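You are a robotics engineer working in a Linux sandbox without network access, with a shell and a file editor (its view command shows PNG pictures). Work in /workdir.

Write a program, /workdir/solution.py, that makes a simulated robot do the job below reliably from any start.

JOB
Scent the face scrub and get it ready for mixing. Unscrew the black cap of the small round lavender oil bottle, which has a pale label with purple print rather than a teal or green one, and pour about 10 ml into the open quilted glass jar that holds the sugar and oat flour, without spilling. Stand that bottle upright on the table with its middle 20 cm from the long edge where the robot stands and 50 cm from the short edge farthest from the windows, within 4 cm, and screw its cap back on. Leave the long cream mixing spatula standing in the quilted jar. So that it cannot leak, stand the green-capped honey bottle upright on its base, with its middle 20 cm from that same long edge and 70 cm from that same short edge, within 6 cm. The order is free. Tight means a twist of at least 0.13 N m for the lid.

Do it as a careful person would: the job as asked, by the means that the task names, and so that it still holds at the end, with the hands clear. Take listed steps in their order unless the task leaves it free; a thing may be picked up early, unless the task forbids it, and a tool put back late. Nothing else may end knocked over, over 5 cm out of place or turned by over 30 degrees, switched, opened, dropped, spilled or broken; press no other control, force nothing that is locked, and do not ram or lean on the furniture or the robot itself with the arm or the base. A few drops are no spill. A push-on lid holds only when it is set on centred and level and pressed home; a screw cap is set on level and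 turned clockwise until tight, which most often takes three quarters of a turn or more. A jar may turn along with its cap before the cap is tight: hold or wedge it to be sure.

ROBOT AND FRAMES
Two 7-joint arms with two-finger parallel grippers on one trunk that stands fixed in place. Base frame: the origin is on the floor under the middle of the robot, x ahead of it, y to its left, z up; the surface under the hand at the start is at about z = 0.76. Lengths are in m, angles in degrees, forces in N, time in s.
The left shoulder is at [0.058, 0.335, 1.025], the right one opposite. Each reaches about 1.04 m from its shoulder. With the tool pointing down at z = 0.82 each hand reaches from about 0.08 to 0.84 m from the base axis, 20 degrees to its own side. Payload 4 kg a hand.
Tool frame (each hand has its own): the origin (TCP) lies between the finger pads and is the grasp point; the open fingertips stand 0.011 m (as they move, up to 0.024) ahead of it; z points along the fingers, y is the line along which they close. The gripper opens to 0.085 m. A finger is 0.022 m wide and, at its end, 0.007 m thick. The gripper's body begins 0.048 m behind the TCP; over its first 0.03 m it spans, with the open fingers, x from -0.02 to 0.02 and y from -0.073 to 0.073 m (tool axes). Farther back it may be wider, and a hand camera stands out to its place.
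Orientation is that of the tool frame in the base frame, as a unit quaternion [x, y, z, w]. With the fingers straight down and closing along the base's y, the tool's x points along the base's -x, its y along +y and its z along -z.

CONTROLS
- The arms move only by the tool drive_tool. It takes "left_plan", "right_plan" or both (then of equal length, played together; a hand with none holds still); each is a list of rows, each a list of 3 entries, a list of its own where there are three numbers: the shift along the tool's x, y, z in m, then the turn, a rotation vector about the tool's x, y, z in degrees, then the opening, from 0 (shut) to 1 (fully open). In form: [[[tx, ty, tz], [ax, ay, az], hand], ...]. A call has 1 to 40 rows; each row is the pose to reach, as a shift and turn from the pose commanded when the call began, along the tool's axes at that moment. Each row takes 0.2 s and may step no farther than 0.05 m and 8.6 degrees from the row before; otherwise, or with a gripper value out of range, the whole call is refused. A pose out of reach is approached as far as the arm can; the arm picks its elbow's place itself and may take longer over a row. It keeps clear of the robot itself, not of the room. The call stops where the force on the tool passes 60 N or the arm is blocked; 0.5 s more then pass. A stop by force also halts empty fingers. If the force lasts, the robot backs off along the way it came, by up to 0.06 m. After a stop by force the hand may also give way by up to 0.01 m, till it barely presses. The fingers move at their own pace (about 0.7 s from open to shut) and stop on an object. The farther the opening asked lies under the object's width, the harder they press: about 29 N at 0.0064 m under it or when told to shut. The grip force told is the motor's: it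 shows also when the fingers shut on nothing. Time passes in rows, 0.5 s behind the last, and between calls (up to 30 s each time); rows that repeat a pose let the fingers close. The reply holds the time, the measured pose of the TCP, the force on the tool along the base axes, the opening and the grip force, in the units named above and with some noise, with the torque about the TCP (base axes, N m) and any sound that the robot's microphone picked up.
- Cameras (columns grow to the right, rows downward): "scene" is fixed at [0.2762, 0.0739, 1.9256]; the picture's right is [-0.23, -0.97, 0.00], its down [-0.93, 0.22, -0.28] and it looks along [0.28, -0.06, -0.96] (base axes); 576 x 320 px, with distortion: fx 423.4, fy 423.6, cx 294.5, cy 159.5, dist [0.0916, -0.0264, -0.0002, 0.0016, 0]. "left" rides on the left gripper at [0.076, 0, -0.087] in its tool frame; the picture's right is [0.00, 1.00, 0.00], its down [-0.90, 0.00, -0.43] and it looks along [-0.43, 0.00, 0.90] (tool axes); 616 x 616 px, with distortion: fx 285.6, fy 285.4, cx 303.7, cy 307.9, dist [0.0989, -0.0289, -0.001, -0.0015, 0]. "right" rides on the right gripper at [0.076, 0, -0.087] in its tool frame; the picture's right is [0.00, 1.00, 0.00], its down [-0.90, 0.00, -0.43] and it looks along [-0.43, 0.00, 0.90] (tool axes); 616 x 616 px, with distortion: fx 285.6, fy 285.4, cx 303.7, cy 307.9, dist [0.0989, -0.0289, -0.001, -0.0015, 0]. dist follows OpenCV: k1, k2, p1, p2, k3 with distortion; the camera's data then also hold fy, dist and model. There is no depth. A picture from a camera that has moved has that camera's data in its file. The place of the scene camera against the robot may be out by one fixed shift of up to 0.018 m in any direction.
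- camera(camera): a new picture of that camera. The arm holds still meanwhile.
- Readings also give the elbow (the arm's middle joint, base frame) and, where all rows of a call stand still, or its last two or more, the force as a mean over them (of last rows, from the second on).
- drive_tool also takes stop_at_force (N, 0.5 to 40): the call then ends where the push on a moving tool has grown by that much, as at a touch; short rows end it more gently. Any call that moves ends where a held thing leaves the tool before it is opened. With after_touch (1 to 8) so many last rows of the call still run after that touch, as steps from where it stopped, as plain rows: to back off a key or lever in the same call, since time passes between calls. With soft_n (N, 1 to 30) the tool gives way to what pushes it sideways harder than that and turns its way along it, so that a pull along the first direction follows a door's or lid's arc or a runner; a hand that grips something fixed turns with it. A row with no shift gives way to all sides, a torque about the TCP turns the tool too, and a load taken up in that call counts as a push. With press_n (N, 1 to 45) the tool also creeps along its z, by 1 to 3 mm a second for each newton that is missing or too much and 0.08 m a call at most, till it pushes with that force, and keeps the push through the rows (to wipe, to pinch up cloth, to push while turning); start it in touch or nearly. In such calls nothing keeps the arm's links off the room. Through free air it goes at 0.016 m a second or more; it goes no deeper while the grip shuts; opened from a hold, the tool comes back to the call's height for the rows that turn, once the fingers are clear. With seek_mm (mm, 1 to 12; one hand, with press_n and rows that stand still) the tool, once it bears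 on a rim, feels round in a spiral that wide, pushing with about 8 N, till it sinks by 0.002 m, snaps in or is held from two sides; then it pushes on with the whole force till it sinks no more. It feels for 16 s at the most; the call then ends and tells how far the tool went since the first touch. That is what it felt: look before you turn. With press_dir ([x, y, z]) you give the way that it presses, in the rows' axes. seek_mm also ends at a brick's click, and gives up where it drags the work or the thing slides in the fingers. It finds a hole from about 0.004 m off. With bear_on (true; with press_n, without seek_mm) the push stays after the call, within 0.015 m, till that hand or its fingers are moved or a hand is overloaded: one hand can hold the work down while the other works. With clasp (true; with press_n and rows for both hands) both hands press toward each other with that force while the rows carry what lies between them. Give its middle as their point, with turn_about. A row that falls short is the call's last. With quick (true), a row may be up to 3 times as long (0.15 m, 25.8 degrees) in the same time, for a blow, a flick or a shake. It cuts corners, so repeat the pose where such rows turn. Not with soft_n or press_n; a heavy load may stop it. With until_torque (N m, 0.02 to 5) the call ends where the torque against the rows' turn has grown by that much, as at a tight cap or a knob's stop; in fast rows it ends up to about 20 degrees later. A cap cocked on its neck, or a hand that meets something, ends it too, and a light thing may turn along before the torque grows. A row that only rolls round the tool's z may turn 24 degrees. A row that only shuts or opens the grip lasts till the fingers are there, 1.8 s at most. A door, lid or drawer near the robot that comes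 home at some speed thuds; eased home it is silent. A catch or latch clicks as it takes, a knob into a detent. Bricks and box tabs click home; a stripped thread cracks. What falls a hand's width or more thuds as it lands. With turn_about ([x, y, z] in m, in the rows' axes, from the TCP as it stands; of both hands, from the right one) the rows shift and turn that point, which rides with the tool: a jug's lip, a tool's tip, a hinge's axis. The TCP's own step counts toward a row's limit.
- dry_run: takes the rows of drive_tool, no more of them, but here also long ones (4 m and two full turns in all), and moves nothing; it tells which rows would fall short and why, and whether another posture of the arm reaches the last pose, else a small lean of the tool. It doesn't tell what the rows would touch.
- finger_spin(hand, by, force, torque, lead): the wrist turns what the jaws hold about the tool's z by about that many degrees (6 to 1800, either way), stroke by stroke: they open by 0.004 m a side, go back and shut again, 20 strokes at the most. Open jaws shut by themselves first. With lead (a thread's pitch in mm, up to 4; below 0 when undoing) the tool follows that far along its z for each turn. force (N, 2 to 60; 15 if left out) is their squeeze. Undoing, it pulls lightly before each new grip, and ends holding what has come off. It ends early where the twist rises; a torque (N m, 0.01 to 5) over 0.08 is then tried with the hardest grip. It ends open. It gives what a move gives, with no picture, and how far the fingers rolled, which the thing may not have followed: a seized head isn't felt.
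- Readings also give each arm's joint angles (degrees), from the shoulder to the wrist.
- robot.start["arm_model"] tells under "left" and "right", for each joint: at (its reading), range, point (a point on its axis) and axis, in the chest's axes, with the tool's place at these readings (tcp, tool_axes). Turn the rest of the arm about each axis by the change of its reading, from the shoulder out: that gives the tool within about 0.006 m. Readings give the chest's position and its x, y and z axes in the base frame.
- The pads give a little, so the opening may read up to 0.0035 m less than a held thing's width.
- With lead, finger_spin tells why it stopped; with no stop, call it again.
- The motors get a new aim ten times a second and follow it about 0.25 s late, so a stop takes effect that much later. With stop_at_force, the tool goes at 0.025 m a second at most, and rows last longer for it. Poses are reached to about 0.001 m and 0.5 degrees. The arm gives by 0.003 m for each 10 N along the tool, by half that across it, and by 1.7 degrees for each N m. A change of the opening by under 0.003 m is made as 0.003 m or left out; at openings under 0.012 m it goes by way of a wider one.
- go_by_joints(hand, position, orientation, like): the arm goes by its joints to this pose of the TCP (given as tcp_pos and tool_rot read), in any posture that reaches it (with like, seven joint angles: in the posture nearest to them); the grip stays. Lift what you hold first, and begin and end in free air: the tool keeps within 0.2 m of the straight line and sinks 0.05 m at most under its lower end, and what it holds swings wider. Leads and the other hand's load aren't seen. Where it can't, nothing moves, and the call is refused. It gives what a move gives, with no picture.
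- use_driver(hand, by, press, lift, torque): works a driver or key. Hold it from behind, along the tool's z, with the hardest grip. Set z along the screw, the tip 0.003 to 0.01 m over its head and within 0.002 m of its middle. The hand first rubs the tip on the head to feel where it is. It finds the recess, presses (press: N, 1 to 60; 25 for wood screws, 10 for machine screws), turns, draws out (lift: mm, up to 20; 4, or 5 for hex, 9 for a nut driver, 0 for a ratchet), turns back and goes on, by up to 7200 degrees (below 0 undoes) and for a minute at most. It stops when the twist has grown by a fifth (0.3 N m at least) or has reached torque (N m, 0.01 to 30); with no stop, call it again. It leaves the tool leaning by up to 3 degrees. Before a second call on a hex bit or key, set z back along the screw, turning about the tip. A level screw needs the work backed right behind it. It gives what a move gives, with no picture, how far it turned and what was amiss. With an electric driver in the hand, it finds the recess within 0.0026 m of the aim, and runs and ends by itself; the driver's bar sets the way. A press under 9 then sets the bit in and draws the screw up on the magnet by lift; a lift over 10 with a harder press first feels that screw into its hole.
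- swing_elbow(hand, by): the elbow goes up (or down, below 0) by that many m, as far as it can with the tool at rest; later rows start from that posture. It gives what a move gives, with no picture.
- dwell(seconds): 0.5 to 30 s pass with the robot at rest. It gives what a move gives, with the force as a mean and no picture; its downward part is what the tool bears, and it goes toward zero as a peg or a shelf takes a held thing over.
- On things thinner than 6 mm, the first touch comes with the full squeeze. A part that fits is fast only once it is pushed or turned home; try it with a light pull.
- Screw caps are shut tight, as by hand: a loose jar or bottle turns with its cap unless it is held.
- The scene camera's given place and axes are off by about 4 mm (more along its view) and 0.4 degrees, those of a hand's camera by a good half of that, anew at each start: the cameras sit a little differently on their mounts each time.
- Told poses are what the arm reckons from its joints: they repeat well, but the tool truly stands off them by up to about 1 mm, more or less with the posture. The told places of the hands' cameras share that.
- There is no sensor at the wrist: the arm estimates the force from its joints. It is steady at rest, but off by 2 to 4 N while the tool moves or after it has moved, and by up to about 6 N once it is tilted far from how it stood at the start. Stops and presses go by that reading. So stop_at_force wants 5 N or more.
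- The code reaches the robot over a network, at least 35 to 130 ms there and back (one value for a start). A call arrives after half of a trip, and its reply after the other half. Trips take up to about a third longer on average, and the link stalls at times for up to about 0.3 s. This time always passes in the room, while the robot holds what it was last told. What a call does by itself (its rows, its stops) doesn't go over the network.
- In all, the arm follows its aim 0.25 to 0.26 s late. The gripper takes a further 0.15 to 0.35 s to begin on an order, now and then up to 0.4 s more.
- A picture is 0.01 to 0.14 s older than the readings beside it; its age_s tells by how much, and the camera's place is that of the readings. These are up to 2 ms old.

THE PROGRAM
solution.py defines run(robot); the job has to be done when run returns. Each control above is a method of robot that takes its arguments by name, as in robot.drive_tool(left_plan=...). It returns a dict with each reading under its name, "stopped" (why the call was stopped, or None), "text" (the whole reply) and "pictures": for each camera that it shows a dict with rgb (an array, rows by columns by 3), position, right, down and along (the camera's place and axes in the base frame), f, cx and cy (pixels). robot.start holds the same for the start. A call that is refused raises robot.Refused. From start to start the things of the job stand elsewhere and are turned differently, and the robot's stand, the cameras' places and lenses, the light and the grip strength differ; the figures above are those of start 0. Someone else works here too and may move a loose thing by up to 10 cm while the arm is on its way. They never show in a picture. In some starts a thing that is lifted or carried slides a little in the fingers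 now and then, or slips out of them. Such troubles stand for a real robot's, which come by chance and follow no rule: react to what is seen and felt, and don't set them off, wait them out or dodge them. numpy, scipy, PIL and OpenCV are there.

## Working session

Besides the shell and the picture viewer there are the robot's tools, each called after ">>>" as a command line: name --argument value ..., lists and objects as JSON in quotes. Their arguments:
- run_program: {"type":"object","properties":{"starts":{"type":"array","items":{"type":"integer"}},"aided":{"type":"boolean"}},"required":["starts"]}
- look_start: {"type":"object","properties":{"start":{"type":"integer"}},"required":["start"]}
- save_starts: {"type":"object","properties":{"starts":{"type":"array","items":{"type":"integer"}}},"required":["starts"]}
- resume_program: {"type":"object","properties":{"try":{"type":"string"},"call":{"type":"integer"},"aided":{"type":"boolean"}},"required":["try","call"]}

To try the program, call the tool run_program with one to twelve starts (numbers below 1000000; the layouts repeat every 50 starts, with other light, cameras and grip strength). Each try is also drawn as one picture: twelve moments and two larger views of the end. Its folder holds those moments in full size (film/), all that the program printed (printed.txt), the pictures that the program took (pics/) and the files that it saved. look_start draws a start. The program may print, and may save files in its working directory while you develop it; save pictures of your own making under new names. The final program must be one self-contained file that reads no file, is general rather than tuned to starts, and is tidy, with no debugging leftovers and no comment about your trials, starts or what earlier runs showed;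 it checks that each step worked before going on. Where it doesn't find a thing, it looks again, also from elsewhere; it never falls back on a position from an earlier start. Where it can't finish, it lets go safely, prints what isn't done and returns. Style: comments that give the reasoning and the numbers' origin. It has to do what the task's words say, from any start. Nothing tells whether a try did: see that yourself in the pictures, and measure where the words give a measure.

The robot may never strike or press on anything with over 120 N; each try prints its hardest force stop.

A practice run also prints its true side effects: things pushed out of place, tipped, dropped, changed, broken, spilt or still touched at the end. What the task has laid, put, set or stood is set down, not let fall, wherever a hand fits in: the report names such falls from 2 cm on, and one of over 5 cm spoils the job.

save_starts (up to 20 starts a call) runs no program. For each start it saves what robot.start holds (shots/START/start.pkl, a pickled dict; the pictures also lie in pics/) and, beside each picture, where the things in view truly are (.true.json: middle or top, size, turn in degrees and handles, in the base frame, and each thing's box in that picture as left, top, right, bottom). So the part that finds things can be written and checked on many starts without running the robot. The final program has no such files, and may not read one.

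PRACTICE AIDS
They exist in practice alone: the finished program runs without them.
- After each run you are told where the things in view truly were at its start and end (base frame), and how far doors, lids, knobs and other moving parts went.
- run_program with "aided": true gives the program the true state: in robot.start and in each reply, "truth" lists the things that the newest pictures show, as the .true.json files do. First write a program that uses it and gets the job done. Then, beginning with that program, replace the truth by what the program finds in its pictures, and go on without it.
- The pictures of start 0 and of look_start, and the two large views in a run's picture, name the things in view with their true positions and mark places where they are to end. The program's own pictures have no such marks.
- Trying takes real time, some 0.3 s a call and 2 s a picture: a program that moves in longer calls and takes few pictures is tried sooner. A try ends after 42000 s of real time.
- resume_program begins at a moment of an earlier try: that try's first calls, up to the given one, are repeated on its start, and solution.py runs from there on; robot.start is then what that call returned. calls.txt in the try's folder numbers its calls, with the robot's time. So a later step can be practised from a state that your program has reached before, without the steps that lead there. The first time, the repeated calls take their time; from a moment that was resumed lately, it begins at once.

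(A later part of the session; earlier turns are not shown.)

```bash
cd /workdir; sed -n 420,880p src/d_job.py
```

```text
            raise Trouble('the holding hand did not get the bottle')
        del self.in_hand[capper]
        self.hold, holder.load = BODY_HOLD, carried(BODY_HOLD.inverse(), BALLS['oil'])
        self.seat = (holder.pose * BODY_HOLD.inverse()).inverse() * bottle * Pose([CAP_GRIP, 0, 0], pitch(90))
        capper.grip(BY_CAP.opening)

    def seated(self):
        """The capper's pose when it has the cap, screwed on, between its pads."""
        return self.holder.pose * self.hold.inverse() * self.seat

    def check_bottle(self):
        if not self.holder.holds(BY_BODY):
            raise Trouble('the oil bottle slipped out of the holding hand')

    def measure_hold(self):
        """See how the open bottle sits in the holder now. Gives the view, or None if it does not show."""
        self.check_bottle()
        view = self.look(self.holder, at_load=True)
        hold = fit_in_hand([view], held_looks, view.tool, self.hold)
        if hold is None:
            return None
        self.hold, self.holder.load = hold, carried(hold.inverse(), BALLS['oil'])
        return view

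    def spin(self, **how):
        """The thread's pitch is 0.003 m, and the cap goes on or off in three quarters of a turn."""
        return self.capper.read(self.robot.finger_spin(hand=self.capper.name, lead=3 * np.sign(how['by']), **how))

    def unscrew(self):
        """Take the cap off and lift it clear; tells whether it came."""
        capper = self.capper
        for force in (30, 45, 60):
            came = 'come off' in self.spin(by=-720, force=force)['text']
            if came:
                self.capped, capper.opening = False, 0
                capper.load = rod([0, 0, 0.012], [0, 0, 0.014], CAP_RADIUS)
                capper.move(capper.pose.backed(0.04), step=0.015)
            else:
                capper.grip(BY_CAP.opening)
            capper.roll_to(self.seated().axes)
            if came:
                return True
        return False

    def uncap(self):
        capper, seated = self.capper, self.seated()
        capper.move(seated.backed(0.01), seated, step=0.015, swing=5)
        capper.grip(0)
        if not capper.holds(BY_CAP):
            raise Trouble(f'the fingers shut to {capper.width:.3f} m, which is not the cap')
        if not self.unscrew():
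            raise Trouble('the cap did not come off')
        # The seat is kept against the bottle as the camera shows it, so that errors of the fit cancel.
        self.measure_hold()
        self.seat = (self.holder.pose * self.hold.inverse()).inverse() * seated
        capper.move(capper.pose.moved([0, capper.side * 0.28, 0.05]))

    def volume(self, highest):
        """The ml in the bottle, or None. Where the level does not show, other backgrounds are tried."""
        views, holds = [], []
        for swing in (0, 15, -15):
            turned = Pose(self.meeting.place, turn(UP * swing) @ self.meeting.axes)
            if self.try_to_go(self.holder, [turned]):
                self.robot.dwell(seconds=1.0)       # for the oil to come to rest
                view = self.measure_hold()
                if view:
                    views, holds = views + [view], holds + [self.hold]
                    level = oil_level(views, holds, highest)
                    if level:
                        return oil_below(level)
        return None

    def pour_plans(self, jar, tilt, hold):
        """The holder points at the jar and rolls about its own axis, which costs no reach."""
        holder = self.holder
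        shape = np.r_[hand_balls(0.031), carried(hold.inverse(), BALLS['oil'])]
        for skew, dip, side in itertools.product((0, 20, -20, 40, -40, 60, -60), (12, 20), (-1, 1)):
            azimuth = holder.bearing(jar.place) + skew
            # Nothing runs yet at 28 degrees short of the last tilt, as the dose takes 11 of them.
            poses = [pouring_pose(jar.place, azimuth, dip, side * holder.side, angle, hold)
                     for angle in tilt - np.arange(40, -1, -2)]
            hover = poses[0].raised(0.035)
            stage = self.cruising(Pose(hover.backed(0.08).place, aim(azimuth, dip)), shape)
            yield SimpleNamespace(arm=holder, key=(skew, dip, side), stage=stage, hover=hover,
                                  dry=poses[:7], wet=poses[7:], legs=[Leg([stage, hover], shape), Leg(poses, shape, ('jar',))])

    def look_and_replan(self, plan, tilt):
        """The same plan for the bottle and the jar as they are seen now; None if the jar has gone."""
        before = self.places['jar']
        self.measure_hold()
        seen = self.see('jar', [self.look(self.holder)])
        if seen is None or apart(seen.place, before.place) > 0.02:
            return None
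        return next(fresh for fresh in self.pour_plans(seen, tilt, self.hold) if fresh.key == plan.key)

    def aim_at_jar(self, tilt):
        """Bring the lip over the jar, short of pouring. Gives the plan, or None to begin anew."""
        holder = self.holder
        if 'jar' in self.unsure:
            self.search('jar', [holder])
        first = self.choose(self.pour_plans(self.places['jar'], tilt, self.hold))
        if first is None:
            raise Trouble('the holding hand cannot reach the jar')
        self.travel(first)
        holder.move(first.hover, swing=6)
        # The jar may be moved and the bottle may slide, so both are seen again at the last moment.
        plan = self.look_and_replan(first, tilt)
        if plan:
            holder.move(*plan.dry[::2], step=0.015)
        for _ in range(3):
            plan = plan and self.look_and_replan(plan, tilt)
            if plan:
                if holder.pose.is_near(plan.dry[-1], 0.005, 3):
                    return plan
                holder.move(plan.dry[-1], step=0.015)
        holder.move(holder.pose.raised(0.03), first.hover, first.stage, swing=6)
        return None

    def pour(self, tilt):
        holder = self.holder
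        plan = next(filter(None, (self.aim_at_jar(tilt) for _ in range(4))), None)
        if plan is None:
            raise Trouble('the jar was never where the bottle was aimed')
        try:
            # 2 degrees a row: brisk enough that the oil leaves the lip instead of running down the neck.
            holder.move(*plan.wet)
            self.robot.dwell(seconds=2.5)
            self.poured = DOSE
        finally:
            holder.move(*(plan.dry + plan.wet)[-3::-2], plan.hover, plan.stage)

    def dose(self):
        """Pour to the tilt that leaves 10 ml less, and tilt a little farther if the level says so."""
        self.full = self.full or self.volume(0.062)
        if self.full is None:
            raise Trouble('the level of the oil does not show')
        tilt = EMPTY_TILT - (self.full - DOSE) / ML_PER_DEGREE
        for _ in range(3):
            self.pour(tilt)
            # A level that has sunk behind the label is low enough.
            self.poured = self.full - (self.volume(0.052) or self.full - DOSE)
            if self.poured > ENOUGH:
                return
            tilt += min(3.0, (DOSE - self.poured) / ML_PER_DEGREE)

    def meet(self):
        if not self.holder.pose.is_near(self.meeting, 0.02, 5):
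            self.go(self.holder, self.meeting)

    def recap(self):
        """Set the cap on the neck, let it feel its way down, and turn it until it is tight."""
        capper = self.capper
        self.meet()
        for _ in range(3):
            if not capper.holds(BY_CAP):
                raise Trouble('the cap slipped out of the fingers')
            self.measure_hold()
            seated = self.seated()
            on_rim = seated.backed(MOUTH - CAP_FOOT)
            capper.move(on_rim.backed(0.04))
            capper.move(on_rim.backed(0.005), step=0.01, touch=8)
            capper.drive([[[0, 0, 0], [0, 0, 0], 0]] * 3, press_n=8, seek_mm=6)
            # On the thread it stands 0.003 m high; on the rim 0.015 m.
            if seated.inverse().carry(capper.pose.place)[2] < -0.009:
                capper.move(capper.pose.backed(0.04), step=0.015)
                continue
            # Twice the 0.13 N m that count as tight. A cocked cap binds within the first half turn.
            reply = self.spin(by=720, force=30, torque=0.3)
            capper.grip(BY_CAP.opening)
            capper.roll_to(seated.axes)
            capper.move(seated)
            self.capped = 'rose to the torque' in reply['text'] and abs(reply['fingers rolled']) > 180
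            if self.capped:
                return
            capper.grip(0)
            if not self.unscrew():
                break
        raise Trouble('the cap did not go on tight')

    def hand_back(self):
        """The capper takes the bottle, by its cap or else by its neck, and stands it at its goal."""
        holder, capper = self.holder, self.capper
        if capper.load is not None and capper.holds(BY_CAP):
            self.lay_cap_down()
        capper.grip(BY_CAP.opening)
        self.meet()
        deep = self.seated().backed(-0.005)
        capper.move(*[deep.backed(0.05)] * (not capper.pose.is_near(deep, 0.02, 10)), deep, step=0.025)
        capper.grip(0)
        grip = BY_CAP if capper.holds(BY_CAP) else BY_NECK
        if not capper.holds(grip):
            raise Trouble('the bottle could not be taken back from the holding hand')
        hold = cap_hold(0)
        plan = Transfer(capper, 'oil', grip, capper.pose * hold.inverse(), hold, None)
        capper.load, self.in_hand[capper] = plan.load, plan
        plan.grasp = Pose(self.goals('oil')[0], aim(holder.side * 20, 0)) * hold     # where to put it back
        holder.grip(BY_BODY.opening)
        holder.move(holder.pose.backed(0.10), holder.pose.backed(0.10).moved([0, holder.side * 0.2, 0.08]))
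        downs = [Pose(goal, aim(holder.side * 20, 0)) * hold for goal in self.goals('oil')]
        choice = self.choose(SimpleNamespace(arm=capper, legs=[Leg([down.raised(0.03), down], plan.laden)])
                             for down in downs)
        if choice is None:
            raise Trouble('there is no clear way to the place for the oil bottle')
        plan.down = choice.legs[0].poses[1]
        plan.leave = [plan.down.backed(0.065)]
        self.carry(plan, [pose for pose, _ in choice.way], step=0.025)
        self.set_down(plan)
        self.see('oil', [self.look(capper)])

    def lay_cap_down(self):
        """Put a cap that would not go on beside the bottle's goal, open side down."""
        capper = self.capper
        down = Pose(over(self.goals('oil')[0] + [-0.06, capper.side * 0.08, 0], CAP_GRIP - CAP_FOOT + 0.003),
                    aim(capper.side * -20, 90))
        self.go(capper, down.raised(0.03))
        capper.move(down.raised(-0.01), step=0.002, touch=6)
        capper.grip(BY_CAP.opening)
        capper.move(self.cruising(down, capper.shape(), 0.12))

    def scent(self):
        """Open the bottle, pour and shut it; whatever happens, it is stood up afterwards."""
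        if not stands(self.place_of('oil')):
            self.shift_bottle('oil')
            return
        self.choose_holder()
        self.hand_over()
        try:
            self.uncap()
            try:
                self.dose()
            finally:
                if self.holder.holds(BY_BODY):
                    self.recap()
        finally:
            if self.holder.holds(BY_BODY):
                self.hand_back()
            else:
                self.note('oil', Pose(over(self.holder.pose.place, 0.02), aim(0, 90)), sure=False)


# ------------------------------------------------------------- the spatula and the whole

def spatula_hold(along, extra, yaw=0.0):
    """The tool's pose on the spatula, with the lowest corners of the shut tips at its underside.

    The tips are always level with each other: it is too thin for one of them to stand higher.
    """
    axes = turn([0, 0, yaw]) @ pitch(extra)
    corner = axes @ [0.011 * np.sign(extra), 0, fingertip(0.013)]
    return Pose([along, 0, SPATULA_THICK / 2] - corner, axes)


TASKS = {'pour': 'pour 10 ml of the lavender oil into the jar', 'cap': 'screw the cap on tight',
         'oil': 'stand the lavender bottle at its place', 'spatula': 'stand the spatula in the jar',
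         'honey': 'stand the honey bottle at its place'}


class Job(Scenting):
    def __init__(self, robot):
        super().__init__(robot)
        self.in_jar = False

    def jar_plans(self, spatula):
        """Pinch the handle, pitch the hand up so that the blade hangs, and lower it into the jar.

        The hand dips past the vertical at the grasp by as much as it dips under the horizontal
        at the jar.
        """
        jar = self.places['jar'].place
        arms = sorted((self.right, self.left), key=lambda arm: apart(arm.shoulder, spatula.place))
        for arm, extra, skew in itertools.product(arms, (15, 8, 25), (0, 20, -20, 40, -40, 60)):
            plan = Transfer(arm, 'spatula', BY_HANDLE, spatula, spatula_hold(0.055, extra), (arm.name, extra, skew))
            bearing, lifted = arm.bearing(jar), self.cruising(plan.grasp, plan.laden)
            inward, outward = (Pose(over(arm.shoulder + heading(bearing) * reach, height), aim(bearing, dip + extra))
                               for reach, height, dip in ((0.5, 0.24, 90), (0.62, 0.28, 0)))
            down = Pose(over(jar, SPATULA_HALF + 0.008), aim(bearing + skew, 0)) * plan.hold
            path = [lifted, *by_quarters(lifted, inward), outward, down.raised(JAR_HEIGHT + 0.025)]
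            plan.via(0.075, path, down, [down.backed(0.06), down.backed(0.09).raised(0.05)], 0.004)
            plan.legs[2:3] = [plan.legs[2]._replace(poses=path[1:]), Leg([down], hand_balls(0.013), ('spatula',))]
            yield plan

    def relay_plans(self, spatula):
        """Lay the spatula down near the front edge, where it is in easier reach.

        The hand reaches farther by leaning along the spatula. Over one that lies far off and
        crosswise it stands askew, and the shutting pads turn the spatula into line.
        """
        arms = sorted((self.right, self.left), key=lambda arm: apart(arm.shoulder, spatula.place))
        holds = [(askew, along, -lean, yaw) for askew, along, lean, yaw in itertools.product(
            (0, 15, -15, 30, -30, 42, -42, 52, -52), (0.0, 0.045, -0.03), (0, 15, 30, 42, 52), (0, 180)) if abs(askew) <= lean]
        for (askew, along, extra, yaw), arm, place, swing in itertools.product(holds, arms, (0.88, 1.05), (0, 45, -45)):
            turned = spatula * Pose([along, 0, 0], turn([0, 0, askew])) * Pose([-along, 0, 0], np.eye(3))
            target = Pose(self.corner.carry([0.18, -place, SPATULA_THICK / 2]), turn(UP * swing) @ turned.axes)
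            if apart(target.place, spatula.place) > 0.05:
                grip = BY_HANDLE._replace(opening=BY_HANDLE.opening + abs(askew) / 400)
                plan = Transfer(arm, 'spatula', grip, turned, spatula_hold(along, extra, yaw),
                                (arm.name, askew, along, extra, yaw, place, swing))
                down = target * plan.hold
                path = [self.cruising(plan.grasp, plan.laden), self.cruising(down, plan.laden), down.raised(0.02)]
                plan.via(0.075, path, down, [down.backed(0.075)], 0.004)
                plan.legs[2] = plan.legs[2]._replace(margin=0.02)
                yield plan

    def spatula_plans(self, spatula):
        return itertools.chain(self.jar_plans(spatula), self.relay_plans(spatula))

    def aim_blade(self, plan):
        """See where the jar is now and aim the blade into it. Tells whether the plan had to change."""
        watcher, before = self.other(plan.arm), self.places['jar']
        if not self.see('jar', [self.look(watcher)]):
            self.search('jar', [watcher])
        if apart(self.places['jar'].place, before.place) < 0.012:
            self.note('jar', before)        # the closer views before were the better ones
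        # The middle of what goes into the jar is centred, so that a leaning spatula fits as well.
        inside = (plan.down * plan.hold.inverse()).carry([0.045 - SPATULA_HALF, 0, 0])
        shift = over(self.places['jar'].place, 0.053) - inside
        if np.linalg.norm(shift) < 0.01:
            return False
        plan.down, *plan.leave = (pose.moved(shift) for pose in [plan.down, *plan.leave])
        return True

    def watch(self, plan):
        """Bring the free hand to see the jar, out of the way of the hand that is to go down to it."""
        swept = np.concatenate([carried(pose, plan.empty) for pose in (plan.arm.pose, plan.leave[-1])])
        self.posts['hand'] = np.c_[swept[:, [0, 1, 3]], swept[:, 2] + swept[:, 3]]
        try:
            next(self.views_of(self.places['jar'].place, [self.other(plan.arm)]), None)
        finally:
            del self.posts['hand']

    def lower_into_jar(self, plan):
        """The hand hides the jar from its own camera, so the other hand watches until the blade is inside."""
        arm, watcher = plan.arm, self.other(plan.arm)
        for _ in range(5):
            self.watch(plan)
            views = [self.look(hand, at_load=True) for hand in (arm, watcher)]
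            plan.hold = fit_in_hand(views, pinched_looks, arm.pose, plan.hold, swing=30) or plan.hold
            arm.load = carried(plan.hold.inverse(), BALLS['spatula'])
            if not self.aim_blade(plan):
                arm.move(plan.down.raised(0.05), step=0.005, touch=6)
                self.check_hold(plan)
                if not self.aim_blade(plan):
                    return
            top = plan.down.raised(JAR_HEIGHT + 0.025)
            self.carry(plan, [arm.pose.raised(top.place[2] - arm.pose.place[2])], step=0.02)
            self.park(watcher)
            if not self.works(arm, arm.joints, [Leg([top, plan.down, *plan.leave], plan.empty, margin=0.004)]):
                break
            self.carry(plan, [top], step=0.02)
        raise Trouble('the spatula could not be brought over the jar where that stands now')

    def shift_spatula(self):
        """Stand the spatula in the jar, or else lay it where that can be done next."""
        self.place_of('jar'), self.place_of('spatula')
        self.park_both()
        plan = self.take('spatula', self.spatula_plans)
        self.carry(plan, plan.path, step=0.03, swing=7)
        if not stands(plan.down * plan.hold.inverse()):
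            self.set_down(plan)
            self.see('spatula', [self.look(plan.arm)])
            return
        self.lower_into_jar(plan)
        self.set_down(plan, 0.05)
        jar = self.places['jar']
        self.posts['spatula'] = self.spatula_post()
        views = itertools.chain([self.look(plan.arm)], itertools.islice(self.views_of(jar.place, [plan.arm]), 2))
        self.in_jar = any(shows_spatula_in(view, jar) for view in views)
        if not self.in_jar:
            raise Trouble('the spatula does not show in the jar')

    def spatula_post(self):
        """The spatula in the jar may lean to any side."""
        return [(*self.places['jar'].place[:2], 0.06, TABLE + 0.19)]

    def spatula_comes_first(self):
        """It does if it can be taken now and, standing in the jar, leaves a way to the honey."""
        _, spatula, honey = (self.place_of(name) for name in ('jar', 'spatula', 'honey'))
        self.park_both()
        if not self.choose(self.spatula_plans(spatula)):
            return False
        lying = self.posts['spatula']
        self.posts['spatula'] = self.spatula_post()
        leaves_way = self.choose(self.bottle_plans('honey', honey)) is not None
        self.posts['spatula'] = lying
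        return leaves_way

    def undone(self):
        done = {'pour': self.poured > ENOUGH, 'cap': self.capped, 'oil': self.is_at_goal('oil'),
                'spatula': self.in_jar, 'honey': self.is_at_goal('honey')}
        return [task for task in done if not done[task]]

    def look_over_bottles(self):
        """A last look, since later steps or other people may have disturbed what stood."""
        self.park_both()
        middle = (self.goals('oil')[0] + self.goals('honey')[0]) / 2
        views = list(itertools.islice(self.views_of(middle, [self.left, self.right]), 2))
        for name in ('oil', 'honey'):
            if views and self.is_at_goal(name):
                self.see(name, views)

    def let_go(self, arm):
        """Put back what a hand holds. Failing that, lower it as far as it goes and open."""
        try:
            if arm in self.in_hand:
                self.put_back(self.in_hand[arm])
            elif arm is self.capper and arm.load is not None and arm.holds(BY_CAP):
                self.lay_cap_down()
        except Trouble as trouble:
            print(f'While putting it back: {trouble}.')
        if arm.load is not None and arm.width > 0.005:
            arm.move(arm.pose.raised(TABLE + 0.003 - lowest(carried(arm.pose, arm.shape()))), step=0.01, touch=6)
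        if arm.opening == 0:
            arm.grip(min(1.0, (arm.width + 0.03) / FULL_OPENING))
        if arm in self.in_hand:
            plan = self.in_hand.pop(arm)
            self.note(plan.name, arm.pose * plan.hold.inverse(), sure=False)

    def work(self):
        """Go on with the first thing that is not done, giving each five chances to go wrong."""
        self.survey()
        failures, looked_over = dict.fromkeys(TASKS, 0), False
        for _ in range(30):
            # An open bottle whose cap is off the hand is left alone, and oil is not poured past the spatula.
            barred = {'cap'} | ({'pour'} if self.in_jar else set()) | (set() if self.capped else {'pour', 'oil'})
            tasks = [task for task in self.undone() if failures[task] < 5 and task not in barred]
            if not tasks and looked_over:
                return
            task, looked_over = (tasks[0], False) if tasks else ('oil', True)
            try:
                if task == 'spatula' and 'honey' in tasks and not self.spatula_comes_first():
                    task = 'honey'
                if looked_over:
                    self.look_over_bottles()
                elif task == 'pour':
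                    self.scent()
                elif task == 'spatula':
                    self.shift_spatula()
                else:
                    self.shift_bottle(task)
            except Trouble as trouble:
                print(f'Trying to {TASKS[task]}: {trouble}.')
                failures[task] += 1
                self.let_go(self.left)
                self.let_go(self.right)


def run(robot):
    job = Job(robot)
    try:
        job.work()
        job.park_both()
    except (Trouble, robot.Refused) as trouble:
        print(f'Stopping: {trouble}.')
    for task in job.undone():
        print(f'Not done: {TASKS[task]}.')
```

```bash
cd /workdir; cat src/y_drill.py src/z_dev.py src/build.sh dev/fake.py dev/ff.sh; ls runs | grep 026; cat runs/026_start100/printed.txt; tail -30 runs/026_start105/printed.txt
```

```text
# ======================= drills: drop or mis-grip a thing on purpose to practise the recovery
import os
START = int(os.getcwd().split('start')[-1])
DRILL = {100: ('oil', 1, 0.0), 101: ('oil', 1, 0.55), 102: ('oil', 2, 0.0), 103: ('oil', 2, 0.6),
         104: ('honey', 1, 0.3), 105: ('honey', 4, 0.5), 106: ('honey', 5, 0.6),
         107: ('spatula', 'skew', 20), 108: ('spatula', 'skew', -18), 109: ('spatula', -1, 0.5)}.get(START)
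if DRILL:
    _undone, _carry, COUNT = Job.undone, Handler.carry, [0]
    Job.undone = lambda self: [t for t in _undone(self) if t == DRILL[0]]
    def carry(self, plan, poses, **pace):
        arm = plan.arm
        if DRILL[1] == 'skew':
            if not COUNT[0]:        # turn the hand about the pinch while the blade or handle lies on the table
                COUNT[0] = 1; arm.grip(0.3); load = plan.load
                arm.move(plan.grasp * plan.hold.inverse() * spatula_hold(0.05, 15 + DRILL[2]).moved([0, 0, -0.001]))
                arm.grip(0); arm.load = load
            return _carry(self, plan, poses, **pace)
        for k, pose in enumerate(poses):
            if COUNT[0] == DRILL[1] or DRILL[1] == -1 and k == len(poses) - 1 and COUNT[0] < 100:
                way = in_steps(arm.pose, [pose], np.inf, np.inf) ; a = arm.pose
                mid = lambda s: Pose(a.place + (pose.place - a.place) * s, turn(turn_vector(pose.axes @ a.axes.T) * s) @ a.axes)
                if DRILL[2]: arm.move(mid(DRILL[2]), **pace)
                log('DRILL drop'); arm.move(arm.pose.moved(unit(pose.place - a.place) * 0.02 * [1, 1, 0]), step=0.007, opening=min(1, arm.width / 0.085 + 0.3))
                self.robot.dwell(seconds=0.5); arm.grip(0); COUNT[0] = 100; self.check_hold(plan)
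            COUNT[0] += 1
            _carry(self, plan, [pose], **pace)
    Handler.carry = carry


# ======================= development wrapper (never part of the final program)
import pickle, sys, time, traceback
TRUTH = {}
LOG = open('log.txt', 'w', buffering=1)
def log(*a): _print(*a, file=LOG)
_print = print
def print(*a, **k):
    log(*a); _print(*a, **k)
class DevRobot:
    def __init__(self, robot):
        self._r, self.start, self.Refused, self.n, self.k, self.last = robot, robot.start, robot.Refused, 0, 0, dict(robot.start)
        self._truth(robot.start)
        pickle.dump({**robot.start, 'pictures': {c: {k: v for k, v in p.items() if k != 'rgb'} for c, p in robot.start['pictures'].items()}}, open('start.pk', 'wb'))
    def _truth(self, reply):
        t = reply.get('truth', [])
        if isinstance(t, dict): t = t.get('things', t)
        for x in t:
            name = x['name']
            if name == 'lid':
                name = 'lid%d' % round(x['centre'][1] * 20)
            TRUTH[name] = x
    def __getattr__(self, name):
        def call(**kw):
            f = sys._getframe(1); st = []
            while f and f.f_code.co_name not in ('run', '_run'):
                if f.f_code.co_name not in ('drive', 'look', '<listcomp>', '<genexpr>', '<lambda>'): st.append(f.f_code.co_name)
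                f = f.f_back
            reply = getattr(self._r, name)(**kw); self.n += 1
            self._truth(reply)
            if name == 'camera':
                self.k += 1; c = kw['camera']; pic = dict(reply['pictures'][c])
                pic['rgb'] = cv2.imencode('.png', np.ascontiguousarray(pic['rgb']))[1]
                tag = '%03d_%s_%s' % (self.k, st[0] if st else 'x', c[0])
                pickle.dump({'pic': pic, 'camera': c, 'stack': st, 'truth': reply.get('truth'), 'all': dict(TRUTH), 'call': self.n,
                             'read': {k: v for k, v in self.last.items() if k not in ('pictures', 'text', 'truth')}}, open(tag + '.pkl', 'wb'))
                mine = [(x['name'][:8], x['centre'], x['yaw'], x['tilt']) for x in reply.get('truth') or [] if 'centre' in x and x['name'][:5] in ('laven', 'mixin', 'quilt', 'lid') + (('honey',) if x['name'] == 'honey bottle' else ()) and (x['name'] != 'lid' or x['centre'][2] > 0.84)]
                log('#%d pic %s' % (self.n, tag), ' '.join('%s%s y%d t%d' % (m[0][:3], m[1], m[2], m[3]) for m in mine).replace(', ', ','))
            else:
                self.last.update(reply)
                h = kw.get('hand') or ('left' if 'left_plan' in kw else 'right')
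                extra = [l for l in reply['text'].split('\n') if not l.startswith(('left_', 'right_', 'chest', 'clock', 'left joints', 'right joints'))]
                log('#%d t%.0f %s %s %s p%s w%.4f F%s q%s %s' % (self.n, reply['clock'], name[:5], h[0], '<'.join(st[:4]), np.round(reply[h + '_tcp_pos'], 4).tolist(), reply[h + '_gripper_width'],
                      reply[h + '_ft_force'], np.round(reply[h + '_joint angles']).astype(int).tolist(), ' | '.join(extra)[:260]))
            return reply
        return call
NAMES = {'oil': 'lavender oil bottle', 'jar': 'quilted glass jar', 'spatula': 'mixing spatula', 'honey': 'honey bottle'}
MID = {'oil': 0.04, 'jar': 0.0505, 'spatula': 0, 'honey': 0}
def _mm(v): return np.round(np.asarray(v) * 1000).astype(int).tolist()
def _wrap(name, show):
    f = globals()[name]
    def g(*a, **k):
        t = time.process_time(); r = f(*a, **k); log('   ', name.upper(), show(r, *a), '%.1fs' % (time.process_time() - t)); return r
    globals()[name] = g
def _find(r, name, views, *a):
    t = TRUTH.get(NAMES[name])
    return '%s n%d ' % (name, len(views)) + ('NONE' if r is None else '%s up%d' % (r.place.round(3).tolist(), stands(r)) + (' err%s' % _mm(r.carry([MID[name], 0, 0]) - t['centre']) if t else ''))
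def _fit(r, view, looks, tool, hold):
    name = 'spatula' if looks is pinched_looks else 'oil'; t = TRUTH.get(NAMES[name])
    return looks.__name__ + (' NONE' if r is None else ' %s a%s' % (_mm(r.place), turn_vector(r.axes).round(1).tolist()) + (' err%s t%d' % (_mm(((tool * r.inverse()).carry([MID[name], 0, 0]) - t['centre']) @ tool.axes), t['tilt']) if t else ''))
_wrap('find', _find); _wrap('fit_in_hand', _fit)
_wrap('find_corner', lambda r, *a: r and (r.place.round(3).tolist(), round(azimuth_of(r.axes[:, 0]), 1)))
_wrap('is_there', lambda r, n, *a: (n, bool(r))); _wrap('shows_spatula_in', lambda r, *a: r)
_wrap('oil_level', lambda r, *a: r and (round(r * 1000, 1), round(oil_below(r), 1)))
if 'Handler' in globals():
    _check = Handler.check_hold
    def check_hold(self, plan):
        if 'truth' in self.robot.start:
            self.robot.camera(camera=plan.arm.name); t = TRUTH.get(NAMES[plan.name]); P = plan.arm.pose * plan.hold.inverse()
            if t: log('    HELD', plan.name, _mm((t['centre'] - P.carry([MID[plan.name], 0, 0])) @ plan.arm.pose.axes), 'tilt', t['tilt'], 'nominal', round(np.degrees(np.arccos(P.axes[2, 0]))), 'w%.4f' % plan.arm.width)
        _check(self, plan)
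    Handler.check_hold = check_hold
_run = run
def run(robot):
    try:
        _run(DevRobot(robot))
    except Exception:
        e = sys.exc_info()[1]; print(repr(e), '<'.join(f.name + ':' + str(f.lineno) for f in traceback.extract_tb(e.__traceback__)[::-1]))

#!/bin/sh
cd /workdir/src; cat a_head.py b_see.py c_move.py d_job.py z_dev.py > ../solution.py
"""kinematic stand-in for the robot: checks plans offline with true places"""
import os,pickle,json,sys,time,io,contextlib
import numpy as np
def load(parts):
    g={}; exec(compile(''.join(open('/workdir/src/'+p).read() for p in parts),'sol','exec'),g); return g
class Fake:
    class Refused(Exception): pass
    def __init__(s,g,n,edit=None):
        s.g=g; s.start=pickle.load(open(f'/workdir/shots/{n}/start.pkl','rb')); s.A={h:g['Arm'](s,h) for h in('left','right')}
        s.q={h:s.A[h].joints for h in s.A}; s.w={h:0.085 for h in s.A}; s.t=0; s.nj=0; T={}; s.keys=[]
        for c in('scene','left','right'):
            for t in json.load(open(f'/workdir/shots/{n}/pics/000_{c}.true.json'))['things']: T.setdefault(t['name'],t)
        Pose,over,aim=g['Pose'],g['over'],g['aim']; h=np.array(T['honey bottle']['centre']); sp=T['mixing spatula']
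        s.W=g['WORLD']={'corner':h-[0.766-0.35,-0.009-0.65,0.028],'oil':Pose(over(h+[0.019,0.274,0],0),aim(0,0)),'jar':Pose(over(T['quilted glass jar']['centre'],0),aim(0,0)),
            'spatula':Pose(over(sp['centre'],0.0025),aim(sp['yaw']+180,90)),'honey':Pose(over(h,0.028),aim(T['honey bottle']['yaw']+90,90))}
        if edit: edit(s.W)
    def reply(s,stopped=None):
        r={'stopped':stopped,'text':'come off, rose to the torque','fingers rolled':270,'clock':s.t}
        for h,a in s.A.items():
            P=a.linkage(s.q[h])[0]; r[h+'_tcp_pos']=P.place; r[h+'_tool_rot']=s.g['Rotation'].from_matrix(P.axes).as_quat(); r[h+'_joint angles']=s.q[h]; r[h+'_gripper_width']=s.w[h]
        return r
    def drive_tool(s,left_plan=None,right_plan=None,stop_at_force=None,**kw):
        h='left' if left_plan else 'right'; rows=left_plan or right_plan; a=s.A[h]; g=s.g; P=a.linkage(s.q[h])[0]; last=g['Pose']([0,0,0],np.eye(3)); assert len(rows)<=40
        f=sys._getframe(); names=[]; loc={}
        while f: names.append(f.f_code.co_name); loc.setdefault(f.f_code.co_name,f.f_locals); f=f.f_back
        if 'seek_mm' in kw: rows=[[[0,0,0.017],[0,0,0],0]]
        stop=None
        if stop_at_force==6:
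            z=loc['set_down']['plan'].down.place[2] if 'set_down' in names else loc['descend']['plan'].grasp.place[2] if 'descend' in names else 0
            keep=[r for r in rows if P.carry(r[0])[2]>z-0.001]
            if len(keep)<len(rows): stop='touch'
            rows=keep
        for sh,rv,op in rows:
            row=g['Pose'](sh,g['turn'](rv)); d,an=last.gap_to(row); assert d<=0.05 and an<=8.6,(d,an); last=row
            for _ in range(4): s.q[h]=np.clip(a.toward(s.q[h],P*row)[0],a.limits[:,0],a.limits[:,1])
            if op>0: s.w[h]=op*0.085
            elif 'take' in names: gr=loc['take']['plan'].grip; s.w[h]=(gr.least+gr.most)/2
            elif s.w[h]>0.06 and ('hand_over' in names): s.w[h]=0.031
            elif 0.04<s.w[h]<0.05: s.w[h]=0.0236
        s.t+=0.5+0.2*len(rows)
        if 'set_down' in names and stop:
            p=loc['set_down']['plan']; s.W[p.name]=p.down*p.hold.inverse(); s.keys.append(p.name[0]+':'+','.join(str(k)[0] if isinstance(k,(str,bool)) else '%.3g'%k for k in (p.key or ())[:7]))
        return s.reply(stop)
    def go_by_joints(s,hand,like,**kw): s.q[hand]=np.array(like); s.t+=8; s.nj+=1; return s.reply()
    def finger_spin(s,**kw): s.t+=30; return s.reply()
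    def dwell(s,seconds): s.t+=seconds; return s.reply()
    def camera(s,camera):
        f=sys._getframe(2)
        if f.f_code.co_name=='aim_blade' and s.A[camera].linkage(s.q[camera])[0].place[2]>1.09: s.keys.append('NOWATCH')
        return {'pictures':{camera:None}}
def one(n,edit=None):
    import traceback
    g=load(['a_head.py','b_stub.py','c_move.py','d_job.py']); r=Fake(g,n,edit and (lambda W:edit(g,W))); t=time.time()
    try:
        with contextlib.redirect_stdout(io.StringIO()) as o: g['run'](r)
        res=' '.join(l for l in o.getvalue().split('\n') if l) or 'ok'
    except Exception as e: res=repr(e)+' '+'<'.join(f.name+':'+str(f.lineno) for f in traceback.extract_tb(e.__traceback__)[::-1])
    return '%d t%.0f j%d cpu%.0f %s %s'%(n,r.t,r.nj,time.time()-t,' '.join(r.keys),res[:400])
if __name__=='__main__':
    for n in map(int,sys.argv[1:]): print(one(n),flush=True)
#!/bin/sh
cd /workdir; (timeout 570 python dev/fake.py $(seq 0 2 39) > v/f1.txt &  timeout 570 python dev/fake.py $(seq 1 2 39) > v/f2.txt; wait); sort -n v/f1.txt v/f2.txt | cut -c1-${1:-200}
026_start100
026_start101
026_start102
026_start103
026_start104
026_start105
026_start106
026_start107
026_start108
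026_start109
Trying to stand the lavender bottle at its place: the oil slipped out of the fingers.
Trying to stand the lavender bottle at its place: no hand can take the oil at [0.77 0.28 0.78].
Trying to stand the lavender bottle at its place: no hand can take the oil at [0.77 0.28 0.78].
Trying to stand the lavender bottle at its place: no hand can take the oil at [0.77 0.28 0.78].
Trying to stand the lavender bottle at its place: no hand can take the oil at [0.77 0.28 0.78].
Not done: stand the lavender bottle at its place.
Trying to stand the honey bottle at its place: the honey slipped out of the fingers.
Trying to stand the honey bottle at its place: the right hand has no clear way to [ 0.42 -0.42  1.1 ].
Trying to stand the honey bottle at its place: the right hand has no clear way to [ 0.42 -0.42  1.1 ].
Trying to stand the honey bottle at its place: the right hand has no clear way to [ 0.42 -0.42  1.1 ].
Trying to stand the honey bottle at its place: the right hand has no clear way to [ 0.42 -0.42  1.1 ].
Trying to stand the lavender bottle at its place: the right hand has no clear way to [ 0.42 -0.42  1.1 ].
Stopping: the right hand has no clear way to [ 0.42 -0.42  1.1 ].
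Not done: stand the honey bottle at its place.
```

```bash
cd /workdir; cut -c1-260 runs/026_start105/log.txt | tail -32; echo; cut -c1-260 runs/026_start100/log.txt | tail -32; ls runs/026_start100 runs/026_start100/film
```

```text
    FIND honey n1 [0.556, 0.051, 0.788] up0 err[2, 0, 0] 0.1s
#26 t56 drive l move<travel<try_to_go<go p[0.4224, 0.4201, 1.1014] w0.0853 F[1.2, -0.2, -0.8] q[-87, -8, -57, 103, -18, 65, 35] 
#27 t59 drive r move<travel<take<shift_bottle p[0.5582, 0.0238, 0.8718] w0.0853 F[-0.2, 0.1, 0.5] q[33, 45, 12, 76, -33, 57, -92] 
#28 pic 011_take_r lav[0.785,0.365,0.8] y-80 t0 qui[0.944,-0.022,0.811] y40 t0 mix[0.638,-0.091,0.762] y-103 t0 hon[0.554,0.051,0.788] y-174 t90
    FIND honey n1 [0.556, 0.05, 0.788] up0 err[2, -1, 0] 0.2s
#29 t60 drive r move<take<shift_bottle<work p[0.5581, 0.0194, 0.8729] w0.0853 F[-0.7, -0.8, -1.4] q[32, 44, 11, 77, -33, 57, -90] 
#30 t64 drive r move<descend<take<shift_bottle p[0.5557, 0.0494, 0.7925] w0.0853 F[-1.7, -2.1, 1.0] q[34, 52, 10, 78, -36, 48, -89] 
#31 pic 012_take_r lav[0.785,0.365,0.8] y-80 t0 qui[0.944,-0.022,0.811] y40 t0 mix[0.638,-0.091,0.762] y-103 t0 hon[0.554,0.051,0.788] y-174 t90
    IS_THERE ('honey', True) 0.0s
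#32 t66 drive r grip<take<shift_bottle<work p[0.5557, 0.0493, 0.7929] w0.0732 F[-1.6, -1.8, 1.5] q[34, 52, 10, 77, -36, 49, -89] 
#33 t67 drive r move<carry<carry<shift_bottle p[0.555, 0.049, 0.8227] w0.0732 F[-2.4, -1.2, -3.2] q[34, 49, 11, 77, -35, 51, -91] 
#34 pic 013_check_hold_r lav[0.785,0.365,0.8] y-80 t0 qui[0.944,-0.022,0.811] y40 t0 mix[0.638,-0.091,0.762] y-103 t0 hon[0.554,0.052,0.817] y-175 t90
    HELD honey [-3, 1, 2] tilt 90 nominal 90 w0.0732
#35 t68 drive r move<carry<carry<shift_bottle p[0.5165, 0.0457, 0.824] w0.0732 F[-2.3, -1.8, -2.4] q[35, 46, 9, 86, -36, 46, -90] 
#36 pic 014_check_hold_r lav[0.785,0.365,0.8] y-80 t0 qui[0.944,-0.022,0.811] y40 t0 mix[0.638,-0.091,0.762] y-103 t0 hon[0.516,0.048,0.819] y-175 t90
    HELD honey [-2, 0, 1] tilt 90 nominal 90 w0.0732
#37 t72 drive r move<carry<shift_bottle<work p[0.5352, 0.0484, 0.8228] w0.0732 F[-1.7, -3.2, -2.7] q[33, 68, -2, 35, -8, 95, -29] 
DRILL drop
#38 t73 drive r move<carry<shift_bottle<work p[0.5549, 0.0511, 0.8232] w0.0853 F[-0.3, -0.7, 0.1] q[32, 73, -2, 23, -8, 101, -29] 
#39 t74 dwell r carry<shift_bottle<work p[0.5548, 0.0512, 0.8229] w0.0848 F[-0.4, -0.9, 0.5] q[32, 73, -2, 23, -8, 101, -29] 
#40 t76 drive r grip<carry<shift_bottle<work p[0.5589, 0.0546, 0.842] w0.0000 F[-0.8, -2.3, 2.2] q[32, 72, -2, 22, -8, 102, -30] stopped in row 1 (right hand): the held thing left the tool; the commanded pose is now the measured one
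#41 pic 015_check_hold_r lav[0.785,0.365,0.8] y-80 t0 qui[0.944,-0.022,0.811] y40 t0 mix[0.638,-0.091,0.762] y-103 t0 hon[0.544,0.056,0.788] y-86 t90
    HELD honey [2, -2, 51] tilt 90 nominal 89 w0.0000
#42 t78 drive r grip<check_hold<check_hold<carry p[0.5584, 0.0543, 0.8409] w0.0853 F[-1.2, -2.3, 1.5] q[32, 72, -2, 22, -8, 102, -30] 
Trying to stand the honey bottle at its place: the honey slipped out of the fingers.
Trying to stand the honey bottle at its place: the right hand has no clear way to [ 0.42 -0.42  1.1 ].
Trying to stand the honey bottle at its place: the right hand has no clear way to [ 0.42 -0.42  1.1 ].
Trying to stand the honey bottle at its place: the right hand has no clear way to [ 0.42 -0.42  1.1 ].
Trying to stand the honey bottle at its place: the right hand has no clear way to [ 0.42 -0.42  1.1 ].
Trying to stand the lavender bottle at its place: the right hand has no clear way to [ 0.42 -0.42  1.1 ].
Stopping: the right hand has no clear way to [ 0.42 -0.42  1.1 ].
Not done: stand the honey bottle at its place.

#17 pic 006_take_l lav[0.785,0.265,0.8] y-80 t0 qui[0.611,-0.207,0.811] y60 t0 mix[0.607,-0.317,0.762] y-173 t0 hon[0.766,-0.009,0.788] y-66 t90
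    IS_THERE ('oil', True) 0.0s
#18 t41 drive l grip<take<shift_bottle<work p[0.7844, 0.2653, 0.8401] w0.0232 F[-0.4, -0.6, 0.4] q[6, 58, 3, 52, -3, 56, 2] 
#19 t43 drive l move<carry<carry<shift_bottle p[0.7842, 0.266, 0.9721] w0.0232 F[-1.2, 0.2, -0.5] q[6, 53, 3, 37, -3, 76, 1] 
#20 pic 007_check_hold_l lav[0.785,0.267,0.931] y-80 t0 qui[0.611,-0.207,0.811] y60 t0 mix[0.607,-0.317,0.762] y-173 t0 hon[0.766,-0.009,0.788] y-66 t90 lid[0.785,0.267,0.966] y-80 t1
    HELD oil [-1, -1, 0] tilt 0 nominal 0 w0.0232
DRILL drop
#21 t44 drive l move<carry<shift_bottle<work p[0.7669, 0.257, 0.9731] w0.0490 F[0.1, 0.4, 0.6] q[7, 50, 2, 44, -2, 72, 1] heard: thud
#22 t45 dwell r carry<shift_bottle<work p[0.421, -0.4201, 1.1005] w0.0851 F[0.4, -0.9, -0.7] q[-71, -6, -44, 104, -15, 63, 31] 
#23 t47 drive l grip<carry<shift_bottle<work p[0.7669, 0.2571, 0.9728] w0.0000 F[0.0, 0.5, 0.6] q[6, 50, 2, 44, -2, 72, 1] 
#24 pic 008_check_hold_l lav[0.736,0.303,0.776] y-132 t90 qui[0.611,-0.207,0.811] y60 t0 mix[0.607,-0.317,0.762] y-173 t0 hon[0.766,-0.009,0.788] y-66 t90
    HELD oil [-74, -44, 142] tilt 90 nominal 0 w0.0000
#25 t48 drive l grip<check_hold<check_hold<carry p[0.7669, 0.2571, 0.9729] w0.0471 F[-0.1, 0.6, 0.7] q[6, 50, 2, 44, -2, 72, 1] 
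Trying to stand the lavender bottle at its place: the oil slipped out of the fingers.
#26 t51 drive l move<travel<try_to_go<look_from p[0.607, 0.2745, 1.0191] w0.0471 F[-0.5, 0.7, 0.0] q[7, 14, 1, 107, -1, 25, 1] 
#27 pic 009_look_from_l lav[0.736,0.303,0.776] y-132 t90 qui[0.611,-0.207,0.811] y60 t0 mix[0.607,-0.317,0.762] y-173 t0 hon[0.766,-0.009,0.788] y-66 t90
#28 t53 drive l move<travel<try_to_go<go p[0.42, 0.4205, 1.1] w0.0471 F[-0.1, 0.2, 0.3] q[-10, -6, 9, 106, -7, 61, 22] 
#29 t57 drive r move<travel<try_to_go<look_from p[0.644, 0.1544, 1.017] w0.0851 F[-0.1, -0.6, -0.7] q[20, 48, -47, 61, 48, 51, -26] 
#30 pic 010_look_from_r lav[0.736,0.303,0.776] y-132 t90 qui[0.611,-0.207,0.811] y60 t0 mix[0.607,-0.317,0.762] y-173 t0 hon[0.766,-0.009,0.788] y-66 t90
    FIND oil n2 [0.766, 0.277, 0.776] up0 err[0, 1, 0] 0.7s
#31 t62 drive r move<travel<try_to_go<go p[0.4189, -0.4197, 1.1009] w0.0851 F[-0.8, -0.1, -1.7] q[-70, -7, -44, 104, -15, 64, 31] 
Trying to stand the lavender bottle at its place: no hand can take the oil at [0.77 0.28 0.78].
Trying to stand the lavender bottle at its place: no hand can take the oil at [0.77 0.28 0.78].
Trying to stand the lavender bottle at its place: no hand can take the oil at [0.77 0.28 0.78].
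Trying to stand the lavender bottle at its place: no hand can take the oil at [0.77 0.28 0.78].
#32 t67 drive l move<travel<try_to_go<look_from p[0.4121, 0.1304, 1.0187] w0.0471 F[-2.0, 0.9, 0.4] q[8, -5, -19, 127, -6, 23, 7] 
#33 pic 011_look_from_l lav[0.736,0.303,0.776] y-132 t90 qui[0.611,-0.207,0.811] y60 t0 mix[0.607,-0.317,0.762] y-173 t0 hon[0.766,-0.009,0.788] y-66 t90
#34 t70 drive l move<travel<try_to_go<go p[0.4199, 0.4213, 1.0989] w0.0471 F[0.1, -0.6, 0.3] q[-9, -6, 10, 105, -6, 62, 21] 
#35 t73 drive r move<travel<try_to_go<look_from p[0.4232, -0.0481, 1.0178] w0.0851 F[-0.2, 0.2, -1.3] q[-76, -15, -97, 119, -45, 31, 45] 
#36 pic 012_look_from_r lav[0.736,0.303,0.776] y-132 t90 qui[0.611,-0.207,0.811] y60 t0 mix[0.607,-0.317,0.762] y-173 t0 hon[0.766,-0.009,0.788] y-66 t90
#37 t76 drive r move<travel<try_to_go<go p[0.4213, -0.4213, 1.0988] w0.0851 F[0.5, -1.8, -1.4] q[-73, -7, -45, 104, -16, 63, 32] 
Not done: stand the lavender bottle at its place.
runs/026_start100:
001_look_from_r.pkl
002_look_from_r.pkl
003_look_from_l.pkl
004_look_from_l.pkl
005_take_l.pkl
006_take_l.pkl
007_check_hold_l.pkl
008_check_hold_l.pkl
009_look_from_l.pkl
010_look_from_r.pkl
011_look_from_l.pkl
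012_look_from_r.pkl
calls.txt
film
film.png
log.txt
pics
printed.txt
solution.py
start.pk

runs/026_start100/film:
00_0s.png
01_6s.png
02_17s.png
03_30s.png
04_36s.png
05_41s.png
06_47s.png
07_53s.png
08_62s.png
09_70s.png
10_76s.png
11_76s.png
```

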